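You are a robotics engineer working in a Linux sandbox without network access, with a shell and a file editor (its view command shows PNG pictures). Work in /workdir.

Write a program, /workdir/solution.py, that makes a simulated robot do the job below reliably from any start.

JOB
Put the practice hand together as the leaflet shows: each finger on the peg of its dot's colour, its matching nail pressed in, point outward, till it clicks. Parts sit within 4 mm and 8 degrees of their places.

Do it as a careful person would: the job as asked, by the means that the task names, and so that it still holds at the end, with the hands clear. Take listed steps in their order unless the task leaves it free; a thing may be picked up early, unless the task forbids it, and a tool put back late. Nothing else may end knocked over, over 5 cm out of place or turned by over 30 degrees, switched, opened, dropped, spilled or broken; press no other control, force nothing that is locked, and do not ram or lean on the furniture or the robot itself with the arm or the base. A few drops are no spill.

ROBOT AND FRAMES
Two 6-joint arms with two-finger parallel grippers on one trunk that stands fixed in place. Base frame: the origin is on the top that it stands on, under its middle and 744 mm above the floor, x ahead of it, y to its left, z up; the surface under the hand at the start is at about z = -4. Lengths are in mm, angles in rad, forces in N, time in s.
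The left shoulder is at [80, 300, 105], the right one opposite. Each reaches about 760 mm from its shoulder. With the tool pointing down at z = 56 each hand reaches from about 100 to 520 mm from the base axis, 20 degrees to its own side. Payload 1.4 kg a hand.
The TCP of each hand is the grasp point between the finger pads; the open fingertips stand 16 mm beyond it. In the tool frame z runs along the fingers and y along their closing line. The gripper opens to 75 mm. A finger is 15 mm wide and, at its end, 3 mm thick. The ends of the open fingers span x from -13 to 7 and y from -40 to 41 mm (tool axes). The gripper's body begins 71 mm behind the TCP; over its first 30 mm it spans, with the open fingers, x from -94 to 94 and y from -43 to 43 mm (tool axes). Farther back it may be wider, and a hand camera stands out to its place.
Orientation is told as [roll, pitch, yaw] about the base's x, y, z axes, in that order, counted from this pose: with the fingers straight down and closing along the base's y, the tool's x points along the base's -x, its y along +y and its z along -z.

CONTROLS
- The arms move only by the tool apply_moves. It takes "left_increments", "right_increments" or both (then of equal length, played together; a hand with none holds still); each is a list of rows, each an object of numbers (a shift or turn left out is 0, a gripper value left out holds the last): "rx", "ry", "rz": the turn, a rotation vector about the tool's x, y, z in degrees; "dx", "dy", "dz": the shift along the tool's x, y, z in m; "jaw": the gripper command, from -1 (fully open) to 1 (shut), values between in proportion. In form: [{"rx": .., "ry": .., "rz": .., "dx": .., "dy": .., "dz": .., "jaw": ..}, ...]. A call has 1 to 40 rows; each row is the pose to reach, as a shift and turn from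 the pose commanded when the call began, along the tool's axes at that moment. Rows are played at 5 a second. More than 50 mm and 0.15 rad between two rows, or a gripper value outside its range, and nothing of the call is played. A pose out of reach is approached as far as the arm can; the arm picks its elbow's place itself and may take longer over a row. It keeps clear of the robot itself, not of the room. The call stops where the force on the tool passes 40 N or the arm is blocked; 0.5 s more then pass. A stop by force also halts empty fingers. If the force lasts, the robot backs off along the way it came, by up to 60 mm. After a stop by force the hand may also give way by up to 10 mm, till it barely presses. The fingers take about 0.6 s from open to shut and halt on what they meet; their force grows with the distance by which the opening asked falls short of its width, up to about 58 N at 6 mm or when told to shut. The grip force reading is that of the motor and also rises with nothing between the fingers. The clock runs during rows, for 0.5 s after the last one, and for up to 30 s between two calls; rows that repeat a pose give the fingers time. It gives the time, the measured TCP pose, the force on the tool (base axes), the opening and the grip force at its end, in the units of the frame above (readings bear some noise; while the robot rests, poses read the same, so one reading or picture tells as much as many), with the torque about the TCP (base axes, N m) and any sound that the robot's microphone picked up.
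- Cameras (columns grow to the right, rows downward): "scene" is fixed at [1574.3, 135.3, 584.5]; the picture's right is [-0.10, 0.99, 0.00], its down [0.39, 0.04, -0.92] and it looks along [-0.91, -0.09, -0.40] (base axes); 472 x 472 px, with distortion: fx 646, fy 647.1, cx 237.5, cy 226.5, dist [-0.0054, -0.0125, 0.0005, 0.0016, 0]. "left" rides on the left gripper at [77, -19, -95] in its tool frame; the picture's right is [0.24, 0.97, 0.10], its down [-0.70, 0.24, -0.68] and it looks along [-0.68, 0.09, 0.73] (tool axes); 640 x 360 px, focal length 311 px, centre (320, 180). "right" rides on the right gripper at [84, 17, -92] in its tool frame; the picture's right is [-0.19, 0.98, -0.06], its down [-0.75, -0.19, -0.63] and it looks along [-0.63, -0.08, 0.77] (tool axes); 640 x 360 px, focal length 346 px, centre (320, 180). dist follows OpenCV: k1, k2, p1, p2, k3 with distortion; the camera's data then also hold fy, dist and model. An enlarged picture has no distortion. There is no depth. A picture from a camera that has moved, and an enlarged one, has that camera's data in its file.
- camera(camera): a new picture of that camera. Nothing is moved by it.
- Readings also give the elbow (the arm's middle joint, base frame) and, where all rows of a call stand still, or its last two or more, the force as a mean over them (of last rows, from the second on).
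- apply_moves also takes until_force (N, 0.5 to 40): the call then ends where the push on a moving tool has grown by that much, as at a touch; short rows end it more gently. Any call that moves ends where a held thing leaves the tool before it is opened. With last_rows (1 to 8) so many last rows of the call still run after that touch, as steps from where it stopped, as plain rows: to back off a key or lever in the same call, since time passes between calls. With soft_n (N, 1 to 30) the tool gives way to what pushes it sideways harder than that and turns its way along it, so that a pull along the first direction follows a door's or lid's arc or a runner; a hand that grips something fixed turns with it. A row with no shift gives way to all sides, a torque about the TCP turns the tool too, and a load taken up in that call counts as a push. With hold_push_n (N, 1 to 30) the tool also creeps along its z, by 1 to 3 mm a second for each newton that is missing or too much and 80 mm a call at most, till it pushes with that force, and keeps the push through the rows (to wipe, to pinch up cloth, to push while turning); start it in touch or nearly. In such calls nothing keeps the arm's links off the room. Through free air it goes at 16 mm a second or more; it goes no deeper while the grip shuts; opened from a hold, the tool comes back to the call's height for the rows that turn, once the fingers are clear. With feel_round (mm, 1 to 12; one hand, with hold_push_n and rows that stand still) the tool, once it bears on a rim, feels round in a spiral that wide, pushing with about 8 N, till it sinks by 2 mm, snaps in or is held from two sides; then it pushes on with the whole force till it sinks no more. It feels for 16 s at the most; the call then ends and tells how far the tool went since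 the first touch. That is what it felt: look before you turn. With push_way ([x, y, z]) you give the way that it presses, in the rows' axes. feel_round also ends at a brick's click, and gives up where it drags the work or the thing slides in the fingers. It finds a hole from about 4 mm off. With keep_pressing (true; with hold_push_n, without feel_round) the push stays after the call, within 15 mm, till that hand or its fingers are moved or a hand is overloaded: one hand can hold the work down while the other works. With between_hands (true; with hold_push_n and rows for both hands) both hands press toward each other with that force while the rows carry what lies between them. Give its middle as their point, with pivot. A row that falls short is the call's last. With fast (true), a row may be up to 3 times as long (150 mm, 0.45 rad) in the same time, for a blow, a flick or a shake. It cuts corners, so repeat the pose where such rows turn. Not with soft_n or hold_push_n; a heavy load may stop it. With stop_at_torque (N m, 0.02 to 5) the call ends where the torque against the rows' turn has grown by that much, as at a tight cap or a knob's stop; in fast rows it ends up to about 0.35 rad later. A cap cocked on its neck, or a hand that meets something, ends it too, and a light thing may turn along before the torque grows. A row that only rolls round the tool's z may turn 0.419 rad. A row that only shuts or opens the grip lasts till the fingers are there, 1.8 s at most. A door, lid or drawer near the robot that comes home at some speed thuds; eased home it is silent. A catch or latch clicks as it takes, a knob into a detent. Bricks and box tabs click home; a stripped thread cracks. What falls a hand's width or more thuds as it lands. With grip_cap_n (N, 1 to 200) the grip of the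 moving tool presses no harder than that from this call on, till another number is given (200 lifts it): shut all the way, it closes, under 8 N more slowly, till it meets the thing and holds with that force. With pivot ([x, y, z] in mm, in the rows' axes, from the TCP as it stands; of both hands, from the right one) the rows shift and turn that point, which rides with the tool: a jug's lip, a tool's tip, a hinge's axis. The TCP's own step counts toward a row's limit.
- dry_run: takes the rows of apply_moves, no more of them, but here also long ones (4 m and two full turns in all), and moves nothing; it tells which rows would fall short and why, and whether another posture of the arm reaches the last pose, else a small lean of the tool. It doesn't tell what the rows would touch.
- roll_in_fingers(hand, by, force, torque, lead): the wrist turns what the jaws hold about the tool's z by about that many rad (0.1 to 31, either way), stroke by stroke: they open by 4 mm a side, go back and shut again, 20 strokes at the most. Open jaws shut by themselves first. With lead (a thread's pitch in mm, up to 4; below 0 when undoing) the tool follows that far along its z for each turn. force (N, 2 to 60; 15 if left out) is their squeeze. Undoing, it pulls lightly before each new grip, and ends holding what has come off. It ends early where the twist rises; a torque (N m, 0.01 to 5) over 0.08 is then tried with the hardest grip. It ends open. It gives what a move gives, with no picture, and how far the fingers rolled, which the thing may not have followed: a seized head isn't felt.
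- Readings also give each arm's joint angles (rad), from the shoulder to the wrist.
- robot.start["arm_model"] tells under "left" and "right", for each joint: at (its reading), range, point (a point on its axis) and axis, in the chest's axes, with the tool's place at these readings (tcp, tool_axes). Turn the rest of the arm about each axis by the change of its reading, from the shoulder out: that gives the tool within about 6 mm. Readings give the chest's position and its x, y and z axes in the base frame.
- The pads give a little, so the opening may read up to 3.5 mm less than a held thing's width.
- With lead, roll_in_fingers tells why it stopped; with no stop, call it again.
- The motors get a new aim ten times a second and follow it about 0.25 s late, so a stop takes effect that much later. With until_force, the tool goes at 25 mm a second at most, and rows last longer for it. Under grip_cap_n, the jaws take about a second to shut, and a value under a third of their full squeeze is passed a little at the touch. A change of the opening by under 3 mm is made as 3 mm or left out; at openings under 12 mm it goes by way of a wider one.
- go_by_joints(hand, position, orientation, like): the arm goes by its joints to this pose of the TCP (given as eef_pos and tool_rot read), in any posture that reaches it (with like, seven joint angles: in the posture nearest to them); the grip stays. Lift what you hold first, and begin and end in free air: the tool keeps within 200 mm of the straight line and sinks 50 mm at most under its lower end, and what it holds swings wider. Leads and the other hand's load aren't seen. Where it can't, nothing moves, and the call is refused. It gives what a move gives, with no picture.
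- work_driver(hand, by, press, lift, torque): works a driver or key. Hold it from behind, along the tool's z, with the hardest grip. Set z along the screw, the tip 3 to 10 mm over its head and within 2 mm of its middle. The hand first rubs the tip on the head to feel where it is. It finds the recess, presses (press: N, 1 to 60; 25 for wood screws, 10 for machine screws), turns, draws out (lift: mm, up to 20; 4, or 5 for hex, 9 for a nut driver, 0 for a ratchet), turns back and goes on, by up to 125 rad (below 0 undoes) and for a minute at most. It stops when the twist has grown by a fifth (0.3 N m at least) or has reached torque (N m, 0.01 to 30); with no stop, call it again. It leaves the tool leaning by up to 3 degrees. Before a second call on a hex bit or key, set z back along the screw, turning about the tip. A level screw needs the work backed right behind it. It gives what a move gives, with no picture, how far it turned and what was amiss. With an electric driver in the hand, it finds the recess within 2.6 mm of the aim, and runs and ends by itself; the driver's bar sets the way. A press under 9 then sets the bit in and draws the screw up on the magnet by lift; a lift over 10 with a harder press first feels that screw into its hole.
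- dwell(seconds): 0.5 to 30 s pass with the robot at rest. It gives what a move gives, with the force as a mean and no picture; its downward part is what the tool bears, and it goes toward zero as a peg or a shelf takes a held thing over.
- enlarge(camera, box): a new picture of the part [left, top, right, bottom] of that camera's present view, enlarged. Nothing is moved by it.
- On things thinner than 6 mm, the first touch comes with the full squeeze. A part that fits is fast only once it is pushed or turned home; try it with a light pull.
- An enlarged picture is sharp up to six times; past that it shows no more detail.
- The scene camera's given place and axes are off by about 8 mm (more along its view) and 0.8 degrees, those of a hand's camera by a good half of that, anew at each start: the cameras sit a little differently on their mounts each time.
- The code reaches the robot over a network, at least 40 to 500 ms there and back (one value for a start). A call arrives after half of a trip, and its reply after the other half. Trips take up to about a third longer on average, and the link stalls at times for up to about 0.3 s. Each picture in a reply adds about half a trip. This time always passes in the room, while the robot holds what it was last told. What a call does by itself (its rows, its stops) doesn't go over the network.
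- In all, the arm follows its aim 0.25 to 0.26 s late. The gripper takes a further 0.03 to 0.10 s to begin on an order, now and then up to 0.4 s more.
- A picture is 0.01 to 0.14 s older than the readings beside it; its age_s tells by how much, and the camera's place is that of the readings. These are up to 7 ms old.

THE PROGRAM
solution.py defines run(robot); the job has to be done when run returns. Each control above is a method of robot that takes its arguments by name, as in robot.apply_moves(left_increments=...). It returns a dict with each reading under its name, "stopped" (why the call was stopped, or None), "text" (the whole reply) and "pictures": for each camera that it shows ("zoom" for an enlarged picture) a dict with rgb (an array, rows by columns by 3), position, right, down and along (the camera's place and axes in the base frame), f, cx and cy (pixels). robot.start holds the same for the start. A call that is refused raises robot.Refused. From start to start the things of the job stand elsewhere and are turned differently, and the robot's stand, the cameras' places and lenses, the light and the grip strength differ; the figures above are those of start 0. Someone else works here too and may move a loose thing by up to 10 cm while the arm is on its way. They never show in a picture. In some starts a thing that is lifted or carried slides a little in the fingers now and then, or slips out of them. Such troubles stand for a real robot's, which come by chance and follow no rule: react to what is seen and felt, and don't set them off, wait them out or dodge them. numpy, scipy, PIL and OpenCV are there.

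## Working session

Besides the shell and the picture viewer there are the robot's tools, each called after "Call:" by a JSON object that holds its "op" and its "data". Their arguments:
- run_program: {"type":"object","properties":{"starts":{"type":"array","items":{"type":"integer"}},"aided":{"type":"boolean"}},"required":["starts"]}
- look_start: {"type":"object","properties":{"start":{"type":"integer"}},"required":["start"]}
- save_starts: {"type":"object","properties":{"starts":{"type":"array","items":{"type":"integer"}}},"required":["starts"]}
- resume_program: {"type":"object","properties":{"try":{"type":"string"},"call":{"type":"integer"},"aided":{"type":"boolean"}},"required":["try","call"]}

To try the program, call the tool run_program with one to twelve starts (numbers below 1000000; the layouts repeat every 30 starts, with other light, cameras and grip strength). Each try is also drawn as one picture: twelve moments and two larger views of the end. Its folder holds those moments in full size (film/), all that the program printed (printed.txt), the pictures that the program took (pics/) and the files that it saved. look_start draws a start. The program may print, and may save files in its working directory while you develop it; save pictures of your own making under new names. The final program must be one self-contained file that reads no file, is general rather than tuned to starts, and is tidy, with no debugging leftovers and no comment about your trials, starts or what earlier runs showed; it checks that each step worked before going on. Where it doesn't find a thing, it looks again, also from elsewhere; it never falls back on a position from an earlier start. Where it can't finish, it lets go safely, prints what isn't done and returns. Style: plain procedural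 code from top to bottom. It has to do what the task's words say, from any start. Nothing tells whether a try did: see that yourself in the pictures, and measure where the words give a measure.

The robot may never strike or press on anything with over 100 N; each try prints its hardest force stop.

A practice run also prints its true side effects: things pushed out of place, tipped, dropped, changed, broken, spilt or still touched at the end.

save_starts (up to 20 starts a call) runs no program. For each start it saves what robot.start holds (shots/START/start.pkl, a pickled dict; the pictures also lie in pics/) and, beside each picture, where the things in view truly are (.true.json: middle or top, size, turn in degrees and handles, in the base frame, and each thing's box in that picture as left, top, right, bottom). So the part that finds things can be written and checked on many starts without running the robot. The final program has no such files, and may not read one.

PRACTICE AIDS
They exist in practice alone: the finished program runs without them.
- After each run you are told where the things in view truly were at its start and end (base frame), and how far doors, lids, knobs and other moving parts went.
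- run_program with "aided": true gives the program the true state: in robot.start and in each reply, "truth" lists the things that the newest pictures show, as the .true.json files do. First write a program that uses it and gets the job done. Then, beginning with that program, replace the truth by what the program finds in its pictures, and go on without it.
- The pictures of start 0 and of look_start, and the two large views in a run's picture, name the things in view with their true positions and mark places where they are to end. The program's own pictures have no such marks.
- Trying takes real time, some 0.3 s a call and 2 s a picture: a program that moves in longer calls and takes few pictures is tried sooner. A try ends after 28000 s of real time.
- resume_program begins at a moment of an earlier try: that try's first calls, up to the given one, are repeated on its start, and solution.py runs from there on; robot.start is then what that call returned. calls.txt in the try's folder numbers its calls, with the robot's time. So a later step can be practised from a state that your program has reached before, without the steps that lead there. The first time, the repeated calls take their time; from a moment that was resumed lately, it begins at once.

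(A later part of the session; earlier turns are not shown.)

View /workdir/pics/m.png

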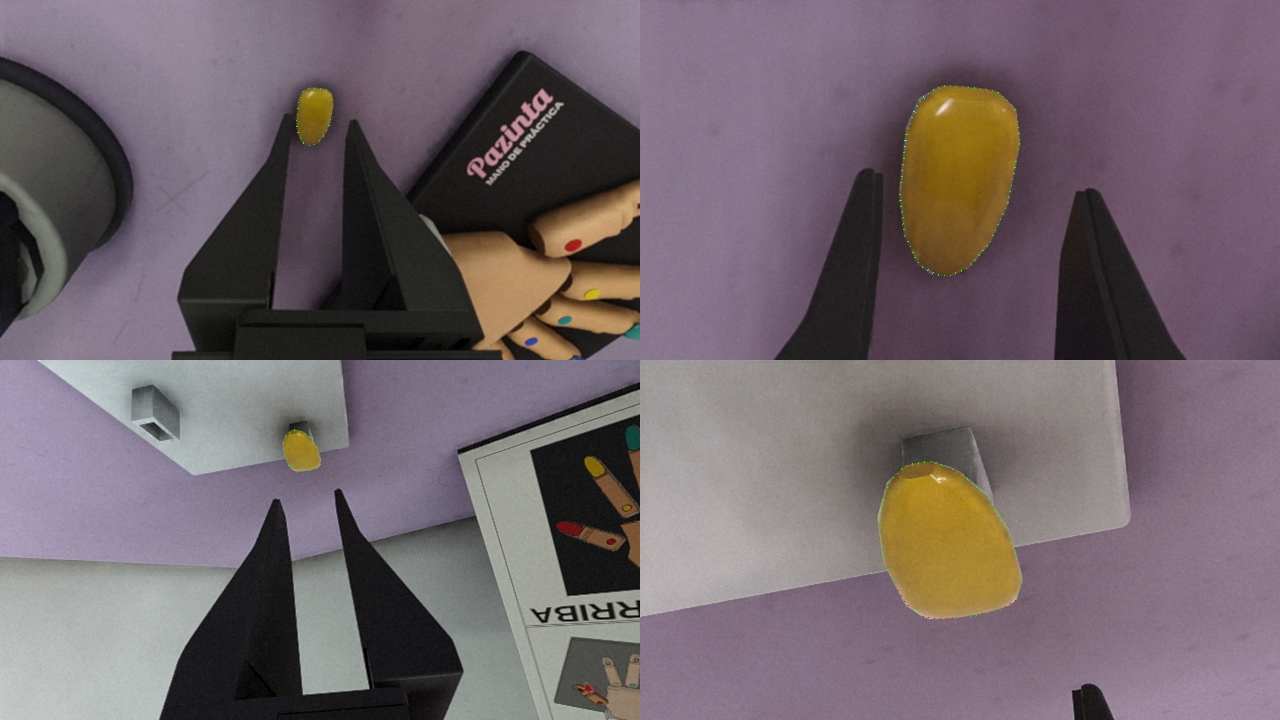

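```bash
cd /workdir && wc -l dev/core/*.py && cat dev/core/10_base.py dev/core/20_shapes.py dev/core/30_arm.py
```

```text
   76 dev/core/10_base.py
  133 dev/core/20_shapes.py
  176 dev/core/30_arm.py
  212 dev/core/40_outline.py
  159 dev/core/45_search.py
  140 dev/core/50_room.py
   73 dev/core/55_move.py
   94 dev/core/60_plan.py
   55 dev/core/70_look.py
  162 dev/core/80_work.py
   46 dev/core/90_run.py
 1326 total
"""Put the practice hand together: five fingers on their pegs, then five nails into the tips.

The hand cameras find the things by their colours and measure them by their outlines. One Kalman
filter holds where the things lie, how large they are and how far the arms' readings are off, so
the arms are steered in true places. The world frame is the base frame with z = 0 on the table.
"""
import itertools
import re

import cv2
import numpy as np
from scipy.spatial import ConvexHull
from scipy.spatial.distance import cdist
from scipy.spatial.transform import Rotation

HANDS = ('left', 'right')
COLOURS = ('teal', 'blue', 'yellow', 'purple', 'red')  # in the order of the leaflet's steps
DOWN = np.diag([-1.0, 1.0, -1.0, 1.0])  # the tool pointing straight down

ARMS = {}  # hand -> its geometry, its last command and its last readings
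THINGS = {}  # name -> what carries it, its pose on that, and its shape
BELIEF = {}  # the filter: mean 'x', covariance 'cov', and each unknown's 'slot' in them
MISSING = set()  # the things that have to be looked for
DONE = set()  # the parts that sit in their seats
SOUNDS = []  # what has been heard
CHANCE = np.random.default_rng(0)


# ---------------------------------------------------------------- geometry

def pose(rotation, position):
    T = np.eye(4)
    T[:3, :3], T[:3, 3] = rotation, position
    return T


def twist(d):
    """The pose given by a shift and a rotation vector."""
    return pose(cv2.Rodrigues(np.array(d[3:], float))[0], d[:3])


def untwist(T):
    return np.r_[T[:3, 3], Rotation.from_matrix(T[:3, :3]).as_rotvec()]


def at(x=0.0, y=0.0, z=0.0, yaw=0.0):
    return twist([x, y, z, 0, 0, yaw])


def turn(axis, angle):
    return twist(np.eye(6)[3 + axis] * angle)


def scaled(factor):
    return np.diag([factor, factor, factor, 1.0])


def rigid(T):
    """The pose without its scale."""
    return T @ scaled(1 / np.linalg.norm(T[:3, 0]))


def moved(T, points):
    return np.asarray(points, float) @ T[:3, :3].T + T[:3, 3]


def heading(T):
    return np.arctan2(-T[0, 1], T[1, 1])


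def unit(v):
    return v / np.linalg.norm(v)


def other_hand(hand):
    return HANDS[hand == HANDS[0]]
# ---------------------------------------------------------------- the kit's shapes, at size 1
# A finger's origin is the mouth of its socket, a nail's the end of its tab; both point along -y.

PAINT = {'table': (170, 145, 185), 'black': (45, 45, 48), 'jaw': (40, 40, 42),
         'skin': (210, 150, 110), 'slot': (80, 45, 25), 'grey': (185, 185, 185),
         'dim': (125, 122, 122), 'white': (220, 215, 210), 'red': (190, 25, 30), 'yellow': (220, 175, 25),
         'teal': (25, 150, 135), 'blue': (35, 70, 190), 'purple': (95, 35, 160)}
PAINTS = list(PAINT)
FINGER = {'teal': (95.5, 9.82, 51.1), 'blue': (88.5, 9.39, 47.6), 'yellow': (83.5, 9.6, 45.1),
          'purple': (69.5, 8.54, 37.8), 'red': (65.5, 11.22, 35.7)}  # length, half width, knuckle
NAIL = {'teal': 7.5, 'blue': 7.16, 'yellow': 7.35, 'purple': 6.51, 'red': 8.56}  # half width
PEG = {'teal': (-2.13, -11.95, 5), 'blue': (-26.66, -8.91, -9), 'yellow': (22.37, -6.74, 19),
       'purple': (-50.27, -0.57, -25), 'red': (44.26, 36.66, 52)}  # x, y, degrees on the board
PLATE_TOP, PEG_HEIGHT, STAND_FLOOR = 12.0, 11.05, 13.3
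SOCKET_FROM_ROOT, SLOT_FROM_TIP, NAIL_BED, TAB_LENGTH = 12.0, 10.5, 12.0, 5.0
FINGER_TOP, NAIL_TOP = 20.9, 9.1
FINGER_SECTION = [(.452, 0), (.787, .1), (.956, .248), (1, .555), (.943, .768), (.785, .902), (.427, 1)]
NAIL_SECTION = [(.666, 0), (.958, .222), (1, .592), (.937, .774), (.666, .941), (.235, 1)]
NAIL_RINGS = [(8.21, .52, 5.18, 7.98), (6.53, .839, 5, 8.68), (2.52, 1, 5, 9.08), (-7.52, 1, 5, 9.1),
              (-14.53, .823, 4.9, 8.56), (-19.57, .522, 5.08, 7.75), (-21.56, .252, 5.34, 7.07)]
PALM = [(-44.5, 14.6, 14.8), (-55.2, 21.2, 18.5), (-56.2, 48.8, 18.6), (-40.4, 101.4, 16.8),
        (8.1, 99.8, 15.2), (28.6, 67.3, 21.6), (26.4, 14.7, 15.2), (-48.3, 14.6, 25.5),
        (-55.9, 21.7, 27.6), (-56.4, 38, 31.1), (-54.8, 61.4, 33.4), (-47.5, 78.6, 37.2),
        (-40.1, 101.4, 36), (11.3, 102.6, 36.4), (26.5, 67.5, 37.3), (28.1, 40.1, 31.9),
        (26.8, 20, 30.4), (30.3, 14.7, 26.1), (-12.8, 14.7, 30.8), (-44.5, 18.6, 33.7),
        (17.5, 17.4, 32.8), (-11.7, 22.9, 36.7), (-48.3, 49.1, 39.4), (14.6, 50.2, 39.9),
        (-12, 60, 44.3), (-31.8, 102.2, 46.2), (1.2, 99.5, 47.9)]
STEP_PANEL = np.array([(-174, 200), (-105, 190), (-125, 134), (-196, 146)])
PANELS = [('black', [(80, 16), (172, 16), (172, 105), (80, 105)]), ('black', STEP_PANEL),
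          ('black', [(-58.6, 109), (38.4, 95.5), (9.4, 17), (-89.6, 36)])]  # x, z on the leaflet's face
PANELS += [('dim', STEP_PANEL + shift) for shift in ((100, 0), (201, 0), (302, 0), (-5, -113))]
# Cuts through a jaw: z; back x, front x and y of its inner face; the same of its outer face.
JAW = [(16.3, -5, 3.7, .56, -5, 5.64, 2.19), (14.72, -5.7, 6.01, -.06, -6, 6.11, 3),
       (-11.77, -29.11, 11, .75, -25, 6.18, 7.68), (-26.96, -42.97, 8.2, 1.9, -36, 6.52, 13.7),
       (-53.87, -67.89, 10.77, 3.43, -55, 6.27, 25.18), (-66, -78, -20, 4.8, -75, -1.6, 29.8)]
JAW_TIP = 16.3


def solid(corners, paint, trust=0.0, lead=0.0):
    """A convex piece. Its outline weighs `trust` in a fit; it shows through `lead` mm of cover."""
    corners = np.asarray(corners, float)
    faces = np.unique(ConvexHull(corners).equations.round(5), axis=0)
    return dict(corners=corners, faces=faces, paint=PAINTS.index(paint), trust=trust, lead=lead)


def block(*levels):
    """The corners of stacked rectangles, each given as half width, half length and height."""
    return np.array([(i * x, j * y, z) for x, y, z in levels for i in (-1, 1) for j in (-1, 1)])


def rounded_block(x, y, low, high, radius):
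    ways = np.array([unit(np.array(w)) for w in itertools.product((0, 1), repeat=3) if any(w)])
    corner = np.array([x, y, (high - low) / 2]) - radius + radius * ways
    return np.vstack([corner * s for s in itertools.product((-1, 1), repeat=3)]) + [0, 0, (low + high) / 2]


def rings(section, half_width, rows):
    """Cuts through a part, each given as y, share of the width, and lowest and highest z."""
    x, t = np.vstack([section, np.array(section) * [-1, 1]]).T
    return [np.c_[x * share * half_width, x * 0 + y, low + t * (high - low)] for y, share, low, high in rows]


def seat_of(name):
    """The thing that takes this finger or nail, and the part's pose on it."""
    colour, kind = name.split()
    if kind == 'finger':
        x, y, degrees = PEG[colour]
        return 'board', at(x, y, PLATE_TOP, np.radians(degrees))
    y = SOCKET_FROM_ROOT + SLOT_FROM_TIP - FINGER[colour][0]
    return colour + ' finger', at(0, y, NAIL_BED - TAB_LENGTH)


def on_leaflet(x, z):
    return np.array([x, z * np.tan(np.pi / 6) - 99, z])


def finger_shape(colour):
    length, half_width, knuckle = FINGER[colour]
    rows = [(0, .732, 2.12, 16.88), (3.53, .944, 0, 19.72), (11.54, 1, 0, 20.73), (26.13, .943, 0, 18.91),
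            (knuckle - 4.94, .915, 0, 18), (knuckle, .963, 0, 18.6), (knuckle + 4.25, .886, 0, 17),
            (length - 21.3, .867, 0, 15.45), (length - 18.9, .847, 0, 12.05), (length - 5, .81, 0, 12.05),
            (length - 1.5, .64, 1.07, 11.08), (length, .378, 3.08, 9.06)]
    cuts = rings(FINGER_SECTION, half_width, [(SOCKET_FROM_ROOT - r[0],) + r[1:] for r in rows])
    a = np.arange(20) * np.pi / 10
    dot = [(4.18 * np.cos(t), SOCKET_FROM_ROOT - 11.5 + 4.18 * np.sin(t), z)
           for t in a for z in (FINGER_TOP - .63, FINGER_TOP)]
    slot = block((2.34, 4.84, 11.08), (2.34, 4.84, 11.1)) + [0, seat_of(colour + ' nail')[1][1, 3], 0]
    pieces = [solid(np.vstack(pair), 'skin', .6) for pair in zip(cuts, cuts[1:])]
    pieces += [solid(dot, colour, 1, 2), solid(slot, 'slot', .6, 3)]
    rough = [np.vstack([cuts[k][[0, 2, 4, 6, 7, 9, 11, 13]] for k in part]) for part in ((0, 2, 7), (8, 9, 11))]
    return pieces, [solid(corners, 'skin') for corners in rough]


def shape_of(name):
    """A thing's pieces as the cameras see them, and as the arms keep clear of them."""
    colour, kind = name.split()[0], name.split()[-1]
    if kind == 'finger':
        return finger_shape(colour)
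    if kind == 'nail':
        pieces = [solid(np.vstack(rings(NAIL_SECTION, NAIL[colour], NAIL_RINGS)), colour, 1),
                  solid(block((1.4, 3.9, 0), (2, 4.5, TAB_LENGTH)), 'white')]
        rough = rings([(1, 0), (1, 1)], NAIL[colour], NAIL_RINGS[::2])
        return pieces, [solid(np.vstack(rough), colour), pieces[1]]
    if kind == 'board':
        peg = block((3.04, 8.04, 0), (3.04, 8.04, 9), (1.86, 6.86, PEG_HEIGHT))
        pegs = [solid(moved(seat_of(c + ' finger')[1], peg), c, 1) for c in COLOURS]
        palm = solid(PALM, 'skin', .1)
        pieces = [solid(rounded_block(103, 115, 2.1, PLATE_TOP, 2.85), 'black', .4),
                  solid(rounded_block(32.2, 7.1, PLATE_TOP, 52.1, 5.7) + [-14.1, 106.2, 0], 'white', .1)]
        rough = [solid(block((103, 115, 0), (103, 115, PLATE_TOP)), 'black'),
                 solid(block((32, 7, 0), (32, 7, 52)) + [-14, 106, 0], 'white')]
        return pieces + pegs + [palm], rough + pegs + [palm]
    if kind == 'holder':
        plate = solid(rounded_block(45, 97.5, 0, 5.1, 1.3), 'grey', .3)
        return [plate], [solid(block((45, 97.5, 0), (45, 97.5, 5), (40, 84, 23)), 'grey')]
    tent = np.array([(x, y, z) for x in (-210, 210) for y, z in ((-99, 0), (54, 265), (96, 0))])
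    panels = [solid([on_leaflet(x, z) - (0, d, 0) for x, z in corners for d in (0, .1)], paint, .1, 2)
              for paint, corners in PANELS]
    return [solid(tent, 'white', .05)] + panels, [solid(tent * [1.04, 1.08, 1.05], 'white')]


def jaw_cuts(opening):
    """The corners of the cuts through both jaws, in the tool frame: jaw, cut, corner, xyz."""
    cuts = np.array([[(a, y, z), (b, y, z), (c, w, z), (d, w, z)] for z, a, b, y, c, d, w in JAW])
    cuts = cuts + [0, opening / 2, 0]
    return np.array([cuts, cuts * [1, -1, 1]])


def jaw_shape(opening):
    return [solid(np.vstack(pair), 'jaw', 1.0 if pair[1][0, 2] > -60 else 0.0)
            for jaw in jaw_cuts(opening) for pair in zip(jaw, jaw[1:])]


# ---------------------------------------------------------------- the arms
# A posture is: azimuth, shoulder (from upright), elbow, wrist pitch, wrist side, roll.

USEFUL_RANGE = [-2, -0.4, 0.2, -0.5, -1.1, -3], [2, 2, 3, 2, 1.1, 3]  # elbow bent, hand over the table


def read_tool(reply, hand):
    rotation = Rotation.from_euler('xyz', reply[hand + '_tool_rot']).as_matrix()
    return pose(rotation, reply[hand + '_eef_pos']) @ DOWN


def describe_arm(start, hand):
    model = start['arm_model'][hand]
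    lift = np.array([0, 0, start['chest position'][2]])
    point, axis = np.array(model['point']) + lift, np.array(model['axis'])
    tool = pose(np.array(model['tool_axes']).T, np.array(model['tcp']) + lift)
    wrist = point[6] + axis[6] * ((point[5] - point[6]) @ axis[6])
    arm = dict(foot=np.r_[point[0, :2], point[1, 2]], out=np.linalg.norm(point[1, :2] - point[0, :2]),
               lengths=np.linalg.norm([point[3] - point[1], point[4] - point[3], wrist - point[4]], axis=1),
               wrist=moved(np.linalg.inv(tool), wrist))
    used = [0, 1, 3, 4, 5, 6]
    sense = np.sign([axis[0, 2], 1, 1, 1, axis[5] @ np.cross(wrist - point[4], axis[4]), -axis[6] @ tool[:3, 2]])
    room = np.array(model['range'])[used] - np.array(model['at'])[used, None]
    arm['range'] = np.clip(np.sort(posture(arm, tool)[:, None] + sense[:, None] * room).T, *USEFUL_RANGE).T
    picture = start['pictures'][hand]
    axes = Rotation.from_matrix(np.c_[picture['right'], picture['down'], picture['along']]).as_matrix()
    arm['mount'] = np.linalg.inv(read_tool(start, hand)) @ pose(axes, picture['position'])
    return arm


def posture(arm, tool, stretch=False):
    """The posture in which the arm reads this tool pose. If it is too far: None, or the arm stretched."""
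    wrist = moved(tool, arm['wrist']) - arm['foot']
    azimuth = np.arctan2(wrist[1], wrist[0])
    flat = at(yaw=-azimuth)[:3, :3]
    (r, _, z), (x, _, along) = flat @ wrist, (flat @ tool[:3, :3]).T
    upper, fore, neck = arm['lengths']
    side, slope = np.arcsin(np.clip(along[1], -1, 1)), np.pi - np.arctan2(along[0], -along[2])
    r, z = r - arm['out'] - neck * np.sin(slope), z - neck * np.cos(slope)
    span = np.hypot(r, z)
    if stretch:
        span = min(span, upper + fore - 0.01)
    if not abs(upper - fore) < span < upper + fore:
        return None
    shoulder = np.arctan2(r, z) - np.arccos((upper ** 2 + span ** 2 - fore ** 2) / (2 * upper * span))
    elbow = np.pi - np.arccos((upper ** 2 + fore ** 2 - span ** 2) / (2 * upper * fore))
    x = x @ (turn(1, slope) @ turn(0, -side))[:3, :3]
    return np.array([azimuth, shoulder, elbow, slope - shoulder - elbow, side, np.arctan2(-x[1], x[0])])


def skeleton(arm, q):
    """The tool pose of a posture, and a point on each joint's axis with that axis."""
    T = at(*arm['foot'], q[0])
    points, axes = [T[:3, 3]], [T[:3, 2]]
    T = T @ at(arm['out'])
    for angle, length in zip(q[1:4], arm['lengths']):
        points.append(T[:3, 3])
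        axes.append(T[:3, 1])
        T = T @ twist([length * np.sin(angle), 0, length * np.cos(angle), 0, angle, 0])
    T = T @ turn(0, -q[4])
    tool = T @ at(yaw=-q[5]) @ at(*-arm['wrist'])
    return tool, np.array(points + [T[:3, 3]] * 2), np.array(axes + [-T[:3, 0], -T[:3, 2]])


def weight_torque(points, axes, place):
    """The torque on each joint, in N m, of one newton that pulls down at a place."""
    lever = place - points
    return (lever[:, 0] * axes[:, 1] - lever[:, 1] * axes[:, 0]) / 1000


def true_skeleton(hand, q, x=None):
    """Where the arm truly is when it reads this posture."""
    arm, error = ARMS[hand], unknowns(hand, x)
    tool, points, axes = skeleton(arm, q)
    loads = ((1, 10, (points[1] + points[2]) / 2), (2, 10, (points[2] + points[3]) / 2),
             (3, 4, points[4]), (5, 8, moved(tool, (-35, 0, -100))))
    torque = sum(n * weight_torque(points, axes, place) * (np.arange(6) <= joint) for joint, n, place in loads)
    tool, points, axes = skeleton(arm, q + error[JOINTS] + np.repeat(FLEX + error[SAG], 3) * torque)
    stand = at(*arm['foot']) @ twist(error[BASE]) @ at(*-arm['foot'])
    return stand @ tool @ twist(error[WOBBLE]), moved(stand, points), axes


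def tool_now(hand):
    return true_skeleton(hand, ARMS[hand]['q'])[0]


def within_range(arm, q, spare):
    return q is not None and (q > arm['range'][:, 0] + spare).all() and (q < arm['range'][:, 1] - spare).all()


def reach(hand, tool, spare=0.04):
    """The posture that truly puts the tool at a pose, or None if the joints cannot take it."""
    arm, guess = ARMS[hand], tool
    for _ in range(3):
        q = posture(arm, guess, stretch=True)
        if not within_range(arm, q, -0.25):
            return None
        guess = tool @ np.linalg.inv(true_skeleton(hand, q)[0]) @ guess
    q = posture(arm, guess)
    return q if within_range(arm, q, spare) else None


# ---------------------------------------------------------------- what is believed

# An arm's unknown errors: joint zeros, stand, sag, camera bracket, and what is left in one posture.
JOINTS, BASE, SAG, LENS, WOBBLE = slice(0, 6), slice(6, 12), slice(12, 14), slice(14, 20), slice(20, 26)
FLEX = np.array([0.001, 0.014])  # rad per N m, of the large joints and of the wrist
WOBBLE_SPREAD = [.4, .4, .3, .002, .002, .0025]
ARM_SPREAD = ([.01, .012, .012, .045, .03, .04] + [10, 6, 8, .005, .017, .004] + [.0004, .003]
              + [3.5, 3.5, 6, .004, .004, .004] + WOBBLE_SPREAD)
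PARTS = [colour + kind for kind in (' finger', ' nail') for colour in COLOURS]
NAMES = ['board', 'holder', 'leaflet'] + PARTS
SHAPES = {name: shape_of(name) for name in NAMES}


def begin_belief():
    spreads = {'left': ARM_SPREAD, 'right': ARM_SPREAD, 'size': [.05, .05], **{name: [0] * 6 for name in NAMES}}
    ends = np.cumsum([len(s) for s in spreads.values()])
    BELIEF['slot'] = {key: np.arange(end - len(s), end) for (key, s), end in zip(spreads.items(), ends)}
    BELIEF['x'] = np.zeros(ends[-1])
    BELIEF['cov'] = np.diag(np.concatenate(list(spreads.values())) ** 2)
    BELIEF['floor'] = TALLEST
    THINGS.clear()
    DONE.clear()
    MISSING.update(NAMES)


def unknowns(key, x=None):
    return (BELIEF['x'] if x is None else x)[BELIEF['slot'][key]]


def size_of(name, x=None):
    """The kit has one size, the leaflet another."""
    return 1 + unknowns('size', x)[int(name == 'leaflet')]


def restart(slot, spread):
    BELIEF['x'][slot] = BELIEF['cov'][slot] = BELIEF['cov'][:, slot] = 0
    BELIEF['cov'][slot, slot] = np.square(spread)


def put(name, parent, local, spread):
    """Believe that a thing has this pose on the table (parent None), on a thing or in a hand."""
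    THINGS[name] = dict(parent=parent, local=local)
    restart(BELIEF['slot'][name], spread)


def loosen(name, spread):
    slot = BELIEF['slot'][name]
    BELIEF['cov'][slot, slot] += np.square(spread)


def local_pose(name, x=None):
    return THINGS[name]['local'] @ twist(unknowns(name, x))


def place_of(name, x=None):
    """The map from a thing's shape to the world: its pose, with the kit's size."""
    parent, local = THINGS[name]['parent'], local_pose(name, x)
    if parent in NAMES:
        return place_of(parent, x) @ local
    if parent in HANDS:
        local = true_skeleton(parent, ARMS[parent]['q'], x)[0] @ local
    return local @ scaled(size_of(name, x))


def carriers(name):
    """The thing itself and all that carries it."""
    return [name] + carriers(THINGS[name]['parent']) if name in THINGS else [name] if name else []


def riders(name):
    """The thing itself and all that it carries."""
    return [other for other in THINGS if name in carriers(other)]
```

```bash
cd /workdir && cat dev/core/40_outline.py dev/core/45_search.py
```

```text
# ---------------------------------------------------------------- measuring by outlines

def tones(rgb):
    """Two hues and a brightness, whose differences do not depend on the light."""
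    r, g, b = np.moveaxis(np.log(np.asarray(rgb, np.float32) + 14), -1, 0)
    return np.stack([(r - b) * .707, (r + b - 2 * g) * .408, (r + g + b) * .2], -1)


TONE = tones(list(PAINT.values()))


def pixels(picture, points):
    """Where points of the camera's frame show in a picture."""
    return points[..., :2] / np.maximum(points[..., 2:], 1) * picture['f'] + picture['middle']


def rays(picture, uv):
    return np.c_[(uv - picture['middle']) / picture['f'], np.ones(len(uv))]


def camera_pose(view, x=None):
    hand = view['hand']
    return true_skeleton(hand, view['q'], x)[0] @ ARMS[hand]['mount'] @ twist(unknowns(hand, x)[LENS])


def in_camera(view, name, x=None):
    if name == 'jaws':
        return np.linalg.inv(ARMS[view['hand']]['mount'] @ twist(unknowns(view['hand'], x)[LENS]))
    return np.linalg.solve(camera_pose(view, x), place_of(name, x))


def develop(picture):
    return dict(rgb=picture['rgb'], f=picture['f'], middle=np.array([picture['cx'], picture['cy']]) - 0.5,
                size=np.array(picture['rgb'].shape[1::-1]))


def take_view(robot, hand):
    arm = ARMS[hand]
    restart(BELIEF['slot'][hand][WOBBLE], WOBBLE_SPREAD)
    picture = develop(robot.camera(camera=hand)['pictures'][hand])
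    return dict(hand=hand, q=arm['q'], jaws=jaw_shape(arm['opening']), pictures=[picture])


def enlarge(robot, view, middle, half_height):
    """Add to a view the enlarged picture around a pixel."""
    size = view['pictures'][0]['size']
    half = size / size[1] * np.clip(half_height, size[1] / 12, size[1] / 2)
    middle = np.clip(middle, half, size - half)
    box = [int(round(v)) for v in np.r_[middle - half, middle + half]]
    view['pictures'].append(develop(robot.enlarge(camera=view['hand'], box=box)['pictures']['zoom']))


def enlarge_on(robot, view, points, border):
    """Add to a view the enlarged picture that holds some places, with a border in mm."""
    picture, seen = view['pictures'][0], moved(np.linalg.inv(camera_pose(view)), points)
    uv = pixels(picture, seen)
    half = np.ptp(uv, axis=0) / 2 + border * picture['f'] / max(seen[:, 2].mean(), 50)
    enlarge(robot, view, (uv.min(0) + uv.max(0)) / 2, max(half[0] * 9 / 16, half[1]))


def pieces_shown(picture, bodies):
    """The pieces of bodies, each (pieces, pose in the camera), that lie in a picture's field."""
    shown = []
    for index, (pieces, T) in enumerate(bodies):
        back = np.linalg.inv(T)
        for piece in pieces:
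            seen = moved(T, piece['corners'])
            uv = pixels(picture, seen)
            if seen[:, 2].max() > 15 and (uv.max(0) > 0).all() and (uv.min(0) < picture['size']).all():
                shown.append((index, piece, back, uv, seen[:, 2]))
    return shown


def first_hits(picture, uv, shown):
    """The paint, the owner and the depth of what each of these pixels shows."""
    way, depth = rays(picture, uv), np.full(len(uv), np.inf)
    paint, owner = np.zeros(len(uv), int), np.full(len(uv), -1)
    for index, piece, back, corners, _ in shown:
        near = np.flatnonzero(((uv >= corners.min(0)) & (uv <= corners.max(0))).all(1))
        if len(near):
            slope = way[near] @ (piece['faces'][:, :3] @ back[:3, :3]).T + 1e-12
            cut = -(piece['faces'] @ back[:, 3]) / slope
            enter, leave = np.where(slope < 0, cut, 0).max(1), np.where(slope > 0, cut, np.inf).min(1)
            hit = (enter < leave) & (enter - piece['lead'] < depth[near])
            near = near[hit]
            depth[near], paint[near], owner[near] = enter[hit] - piece['lead'], piece['paint'], index
    return paint, owner, depth


def outline(picture, bodies, wanted):
    """Points along the visible outlines of the first `wanted` bodies, each (pieces, pose in the camera).

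    A row holds: the point on its body, its pixel, the outward normal, the body, the trust, and
    the paints inside and outside.
    """
    shown, rows = pieces_shown(picture, bodies), [np.zeros((0, 10))]
    for index, piece, _, uv, depth in shown:
        if index >= wanted or piece['trust'] == 0:
            continue
        i = cv2.convexHull(uv.astype(np.float32), returnPoints=False)[:, 0]
        j = np.roll(i, -1)
        length = np.linalg.norm(uv[j] - uv[i], axis=1) * (np.minimum(depth[i], depth[j]) > 10)
        begin = np.r_[0, np.cumsum(length)]
        step = np.clip(begin[-1] / 20, 2, 6)
        along = np.arange(step / 2, begin[-1], step)
        side = np.searchsorted(begin, along, side='right') - 1
        i, j, share = i[side], j[side], (along - begin[side]) / length[side]
        run = uv[j] - uv[i]
        deep = (share * depth[i] / (share * depth[i] + (1 - share) * depth[j]))[:, None]
        rows.append(np.c_[piece['corners'][i] * (1 - deep) + piece['corners'][j] * deep,
                          uv[i] + share[:, None] * run, run[:, ::-1] * [1, -1] / length[side, None],
                          np.tile([index, piece['trust'], piece['paint']], (len(i), 1))])
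    rows = np.vstack(rows)
    rows = rows[((rows[:, 3:5] > 4) & (rows[:, 3:5] < picture['size'] - 5)).all(1)]
    probes = np.vstack([rows[:, 3:5] + k * rows[:, 5:7] for k in (-1.0, 0.3, 2.5)])
    paint, owner, _ = (a.reshape(3, -1) for a in first_hits(picture, probes, shown))
    keep = (owner[0] == rows[:, 7]) & (paint[0] == rows[:, 9]) & (paint[1] == paint[2])
    keep &= np.linalg.norm(TONE[paint[0]] - TONE[paint[2]], axis=1) > 0.12
    return np.c_[rows, paint[2]][keep]


def edges(soft, rows, span):
    """How far along its normal each outline point's edge shows, in pixels, and how clearly."""
    steps, each = np.arange(-span - 4, span + 5), np.arange(len(rows))
    grid = (rows[:, None, 3:5] + steps[:, None] * rows[:, None, 5:7]).astype(np.float32)
    rgb = cv2.remap(soft, grid, None, cv2.INTER_LINEAR, borderMode=cv2.BORDER_REPLICATE)
    contrast = TONE[rows[:, 9].astype(int)] - TONE[rows[:, 10].astype(int)]
    level = np.einsum('nsk,nk->ns', tones(rgb), contrast / (contrast ** 2).sum(1, keepdims=True))
    level = (level[:, :-2] + level[:, 1:-1] + level[:, 2:]) / 3
    fall = level[:, 1:-5] - level[:, 5:-1]
    best = np.argmax(fall * (1 - 0.4 * (steps[4:-4] / span) ** 2), axis=1)
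    near = rgb[each[:, None], best[:, None] + np.arange(9)]
    level = np.einsum('nsk,nk->ns', near, near[:, 1:3].mean(1) - near[:, 6:8].mean(1))
    slope = level[:, :-2] - level[:, 2:]
    peak = np.argmax(slope[:, 1:-1], axis=1) + 1
    a, b, c = slope[each, peak - 1], slope[each, peak], slope[each, peak + 1]
    offset = best - span + peak - 3 + np.clip(0.5 * (a - c) / np.minimum(a - 2 * b + c, -1e-6), -1, 1)
    strength = fall[each, best] * (best > 0) * (best < 2 * span)
    return offset, np.where(strength > 0.2, np.minimum(2 * strength, 1), 0)


def sensitivity(view, name):
    """The unknowns that move a thing in a camera's frame, and how each changes its pose there."""
    keys = {view['hand']} if name == 'jaws' else {view['hand'], 'size', *carriers(name)}
    slot = np.sort(np.concatenate([BELIEF['slot'][key] for key in keys]))
    nudged = BELIEF['x'] + 1e-5 * np.eye(len(BELIEF['x']))[slot]
    change = np.array([in_camera(view, name, x) for x in nudged]) - in_camera(view, name)
    return slot, change[:, :3].reshape(-1, 12).T / 1e-5


def scene_of(view, names, x=None):
    return [(view['jaws'] if name == 'jaws' else SHAPES[name][0], in_camera(view, name, x)) for name in names]


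def doubt_of(view, name):
    """How far, in mm, a thing may show from where it is expected in a view."""
    slot, link = sensitivity(view, name)
    corners = corners_of(name)
    J = np.einsum('ijs,nj->nis', link.reshape(3, 4, -1)[:2], np.c_[corners, np.ones(len(corners))])
    return 1 + 2.5 * np.sqrt(((J @ BELIEF['cov'][np.ix_(slot, slot)]) * J).sum((1, 2)).mean())


def fit(view, names, doubt, guess=None):
    """Fit things to a view, from the belief or a guess that has them up to `doubt` mm off.

    Gives the new mean and covariance, and the share of each thing's outline that was found.
    """
    start, cov = BELIEF['x'], BELIEF['cov']
    x, links = start if guess is None else guess, [sensitivity(view, name) for name in names]
    bodies = names + [other for other in ['jaws', *THINGS] if other not in names]
    softs = [cv2.GaussianBlur(p['rgb'].astype(np.float32), (0, 0), 0.8) for p in view['pictures']]
    for width in [doubt] + [w for w in doubt * 0.62 ** np.arange(12) if w > 0.5] + [0.4, 0.4]:
        scene = scene_of(view, bodies, x)
        H, g, tally = np.zeros_like(cov), np.zeros_like(x), np.zeros((len(names), 2))
        for picture, soft in zip(view['pictures'], softs):
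            found = outline(picture, scene, len(names))
            for index, (slot, link) in enumerate(links):
                rows = found[found[:, 7] == index]
                if not len(rows):
                    continue
                seen = moved(scene[index][1], rows[:, :3])
                zoom = picture['f'] / seen[:, 2]
                trust = rows[:, 8] * np.where((rows[:, 2] < 4.5) & (names[index] != 'jaws'), 0.5, 1)
                noise = np.hypot(0.5, 0.1 * zoom / trust)
                span = int(np.clip(np.median(np.maximum(width * zoom, 2.5 * noise)), 3, 90))
                offset, clear = edges(soft, rows, span)
                weight = 0.1 * clear * trust / noise ** 2
                weight /= (1 + (offset / np.maximum(1.5 * noise, 0.5 * span * (width > 0.5))) ** 2) ** 2
                normal = rows[:, 5:7]
                slope = zoom[:, None] * np.c_[normal, -(normal * seen[:, :2]).sum(1) / seen[:, 2]]
                J = (slope[:, :, None] * np.c_[rows[:, :3], np.ones(len(rows))][:, None]).reshape(-1, 12) @ link
                H[np.ix_(slot, slot)] += J.T @ (J * weight[:, None])
                g[slot] += J.T @ (weight * offset)
                tally[index] += trust @ ((clear > 0) & (abs(offset) < 2.2 * noise)), trust.sum()
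        gain = np.linalg.solve(np.eye(len(x)) + cov @ H, cov)
        x = start + gain @ (g + H @ (x - start))
    shares = {name: good / count for name, (good, count) in zip(names, tally) if count > 8}
    return x, (gain + gain.T) / 2, shares


def measure(view, names, doubt=None, least=0.5):
    """Update the belief by those of the things that a view confirms, and give their names."""
    names = list(names)
    while names:
        x, cov, shares = fit(view, names, doubt or min(max(doubt_of(view, name) for name in names), 25))
        if all(share >= least for share in shares.values()):
            BELIEF.update(x=x, cov=cov)
            return list(shares)
        names.remove(min(shares, key=shares.get))
    return []


# ---------------------------------------------------------------- finding things by their colours

ALIKE = {'jaw': 'black', 'dim': 'black', 'white': 'grey', 'slot': 'skin'}
KIND = np.array([PAINTS.index(ALIKE.get(paint, paint)) for paint in PAINTS])
VIVID, HIDDEN = [PAINTS.index(colour) for colour in COLOURS], len(PAINTS)
FLOORS = {None: 0.0, 'board': PLATE_TOP, 'holder': 5.1}  # what a part may lie on, and its height
# A thing is looked for at patches of one paint: their middles on the thing, and their areas in mm2.
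MARKS = {'board': [(-14, 57, 35)], 'holder': [(0, 0, 5)], 'leaflet': [on_leaflet(126, 70), on_leaflet(-20, 70)]}
AREAS = {'board': (3000, 20000), 'holder': (5000, 30000), 'leaflet': (400, 8000),
         'finger': (500, 6000), 'nail': (60, 1200)}


def sharpen(view):
    """Join a view's enlarged pictures into one large picture with the colours of the whole."""
    whole = view['pictures'][0]
    large = dict(f=3 * whole['f'], middle=3 * whole['middle'] + 1, size=3 * whole['size'])
    rgb = cv2.resize(whole['rgb'], None, fx=3, fy=3)
    large['rgb'] = rgb.copy()
    for tile in view['pictures'][1:]:
        zoom = large['f'] / tile['f']
        paste = np.c_[zoom * np.eye(2), large['middle'] - zoom * tile['middle']]
        part, cover = (cv2.warpAffine(image, paste, rgb.shape[1::-1])
                       for image in (tile['rgb'], np.full(tile['rgb'].shape[:2], 255, np.uint8)))
        part, inside = part[cover == 255], cover == 255
        large['rgb'][inside] = np.minimum(part * np.median((rgb[inside] + 1.0) / (part + 1.0), axis=0), 255)
    view['pictures'] = [large]
    return view


def kinds_seen(view):
    """The kind of paint that each pixel shows, in the light that the table tells. The jaws hide some."""
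    picture = view['pictures'][0]
    tone = tones(cv2.GaussianBlur(picture['rgb'], (0, 0), 1.0))
    some, table = tone[::8, ::8].reshape(-1, 3), TONE[0]
    for _ in range(4):
        table = np.average(some, 0, np.exp(-(((some - table) / [.1, .07, .3]) ** 2).sum(1)) + 1e-9)
    glossy = tones(np.array([PAINT[colour] for colour in COLOURS]) * 0.85 + 55)
    known = np.vstack([TONE, glossy]) + np.float32((table - TONE[0]) * [.5, .3, 1])
    known[0] = table
    kinds = np.r_[KIND, VIVID][np.argmax(tone @ known.T - (known ** 2).sum(1) / 2, axis=2)].astype(np.uint8)
    for *_, uv, _ in pieces_shown(picture, scene_of(view, ['jaws'])):
        cv2.fillConvexPoly(kinds, cv2.convexHull(uv.astype(np.int32)), HIDDEN)
    return kinds


def overview(robot, hand):
    """A view that is sharp all over, for finding things."""
    view = take_view(robot, hand)
    size = view['pictures'][0]['size']
    for tile in itertools.product((1, 3, 5), repeat=2):
        enlarge(robot, view, size * tile / 6, size[1] / 6)
    view['kinds'] = kinds_seen(sharpen(view))
    return view


def pattern(name, lie, ground):
    """Points on and around a thing that lies like this, seen from above, and their kinds of paint."""
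    lens, above = dict(f=2000, middle=np.full(2, 500), size=np.full(2, 1000)), DOWN @ at(z=-2000)
    bodies = [(SHAPES[name][0], above @ lie)]
    bodies += [(SHAPES[other][0], above @ lie @ np.linalg.solve(place_of(name), place_of(other)))
               for other in riders(name) if other != name]
    corners = pixels(lens, moved(above @ lie, corners_of(name)))
    step = max(np.ptp(corners, axis=0).max() / 90, 1)
    grid = np.stack(np.meshgrid(*map(np.arange, corners.min(0) - 12 * step, corners.max(0) + 12 * step, [step] * 2)), -1)
    paint, owner, depth = first_hits(lens, grid.reshape(-1, 2), pieces_shown(lens, bodies))
    points = moved(np.linalg.inv(above), rays(lens, grid.reshape(-1, 2)) * np.minimum(depth, 2000)[:, None])
    away = cv2.distanceTransform((owner < 0).astype(np.uint8).reshape(grid.shape[:2]), cv2.DIST_L2, 3).ravel()
    kinds = np.where(owner < 0, ground, KIND[paint])
    groups = np.where(np.isin(kinds, VIVID), VIVID[0], kinds)
    usable = (owner >= 0) | ((away > 5 / step) & (away < 5 / step + 5) & (name != 'leaflet'))
    picks = [CHANCE.choice(np.flatnonzero(usable & (groups == group)), 80) for group in np.unique(groups[usable])]
    return points[picks, :], kinds[np.array(picks)]


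def likeness(view, points, kinds, spots):
    """How well a pattern fits a view at each of some spots: x, y, z, yaw and size."""
    flat = (points[..., 0] + 1j * points[..., 1]).ravel() * np.exp(1j * spots[:, 3:4])
    world = np.stack([flat.real, flat.imag, points[..., 2].ravel() + 0 * flat.real], -1) * spots[:, None, 4:]
    uv = pixels(view['pictures'][0], moved(np.linalg.inv(camera_pose(view)), world + spots[:, None, :3]))
    seen = cv2.remap(view['kinds'], uv.astype(np.float32), None, cv2.INTER_NEAREST, borderValue=HIDDEN)
    seen = seen.reshape(-1, *kinds.shape)
    shares = (seen == kinds).mean(2) / np.maximum((seen != HIDDEN).mean(2), 0.6)
    return (shares + 0.05).prod(1) ** (1 / len(kinds)) - 0.05


def blobs(view, name, kind, areas):
    """The patches of a kind of paint that may be this thing: their pixel and what lies under them."""
    picture, camera = view['pictures'][0], camera_pose(view)
    mask = cv2.morphologyEx((view['kinds'] == kind).astype(np.uint8), cv2.MORPH_OPEN, np.ones((3, 3)))
    _, _, stats, middles = cv2.connectedComponentsWithStats(mask)
    fall = np.maximum(-rays(picture, middles) @ camera[2, :3], 0.01)
    area = stats[:, cv2.CC_STAT_AREA] * (camera[2, 3] / picture['f']) ** 2 / fall ** 3
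    middles = middles[(area > areas[0]) & (area < areas[1])]
    others = [other for other in THINGS if name in PARTS and other not in riders(name)]
    paints, owners, _ = first_hits(picture, middles, pieces_shown(picture, scene_of(view, others)))
    under = [(middle, (others + [None])[owner], KIND[paint]) for middle, paint, owner in zip(middles, paints, owners)]
    return [patch for patch in under if patch[1] in FLOORS and patch[2] != kind]


def best_spot(view, model, spots, spread):
    """Breed spots from those where a pattern fits best. Gives the best one and how well it fits."""
    for shrink in (1, 1, 1, 0.8, 0.6, 0.4, 0.3, 0.2, 0):
        scores = likeness(view, *model, spots)
        best = spots[np.argsort(-scores)[:5]]
        spots = np.vstack([best, CHANCE.normal(np.repeat(best, 20, axis=0), spread * shrink)])
        if scores.max() < 0.5 - 0.4 * shrink:
            break
    return best[0], scores.max()


def lies(name, parent):
    """The poses in which a thing may rest on a level top."""
    if name.endswith('nail'):
        return [at(z=STAND_FLOOR - FLOORS[parent])] if parent == 'holder' else [at(z=1) @ turn(0, 0.26)]
    return [np.eye(4)]


def likely_places(view, name):
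    """Where a view may show a thing, the likeliest first: what it lies on, and its pose."""
    colour, sort = name.split()[0], name.split()[-1]
    camera, size = camera_pose(view), size_of(name)
    spread = np.array([4, 4, 0, 0.1, 0.01] if name in PARTS else [14, 14, 0, 0.1, 0.02])
    kind = PAINTS.index({'nail': colour, 'holder': 'grey'}.get(sort, 'skin'))
    patches, places = blobs(view, name, kind, AREAS[sort]), []
    for parent, ground in dict.fromkeys(patch[1:] for patch in patches):
        for lie in lies(name, parent):
            model, marks = pattern(name, lie, ground), moved(lie, MARKS.get(name) or [middle_of(name)])
            for middle in (patch[0] for patch in patches if patch[1:] == (parent, ground)):
                way, spots = camera[:3, :3] @ rays(view['pictures'][0], middle[None])[0], []
                for mark, yaw in itertools.product(marks, np.arange(36) * np.pi / 18):
                    mark = moved(at(z=FLOORS[parent], yaw=yaw), mark) * size
                    x, y, _ = camera[:3, 3] + way * (mark[2] - camera[2, 3]) / way[2] - mark
                    spots.append([x, y, FLOORS[parent] * size, yaw, size])
                spot, score = best_spot(view, model, np.array(spots), spread)
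                for flip in (0, np.pi) if name in PARTS else (0,):
                    places.append((score, parent, at(*spot[:4]) @ scaled(size) @ at(*marks[0], flip) @ at(*-marks[0]) @ lie))
    return [place[1:] for place in sorted(places, key=lambda place: -place[0])[:6] if place[0] > 0.58]


def find(view, name):
    """Look for a thing all over a view, and believe the place that its outline fits best."""
    belief, things = dict(BELIEF), dict(THINGS)
    best = (0.7 if name in PARTS else 0.55), belief, things
    for parent, T in likely_places(view, name):
        BELIEF.update(x=belief['x'].copy(), cov=belief['cov'].copy())
        local = np.linalg.solve(place_of(parent), T) if parent else rigid(T)
        if not (name in THINGS and THINGS[name]['parent'] == parent
                and abs(moved(T - place_of(name), corners_of(name))).max() < doubt_of(view, name) + 2):
            put(name, parent, local, [60, 60, .2, .002, .002, .3])
        guess = BELIEF['x'].copy()
        guess[BELIEF['slot'][name]] = untwist(np.linalg.solve(THINGS[name]['local'], local))
        x, cov, shares = fit(view, [name], 5 if name in PARTS else 20, guess)
        if shares.get(name, 0) > best[0]:
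            best = shares[name], dict(x=x, cov=cov), dict(THINGS)
        THINGS.clear()
        THINGS.update(things)
    BELIEF.update(best[1])
    THINGS.update(best[2])
    return best[2] is not things
```

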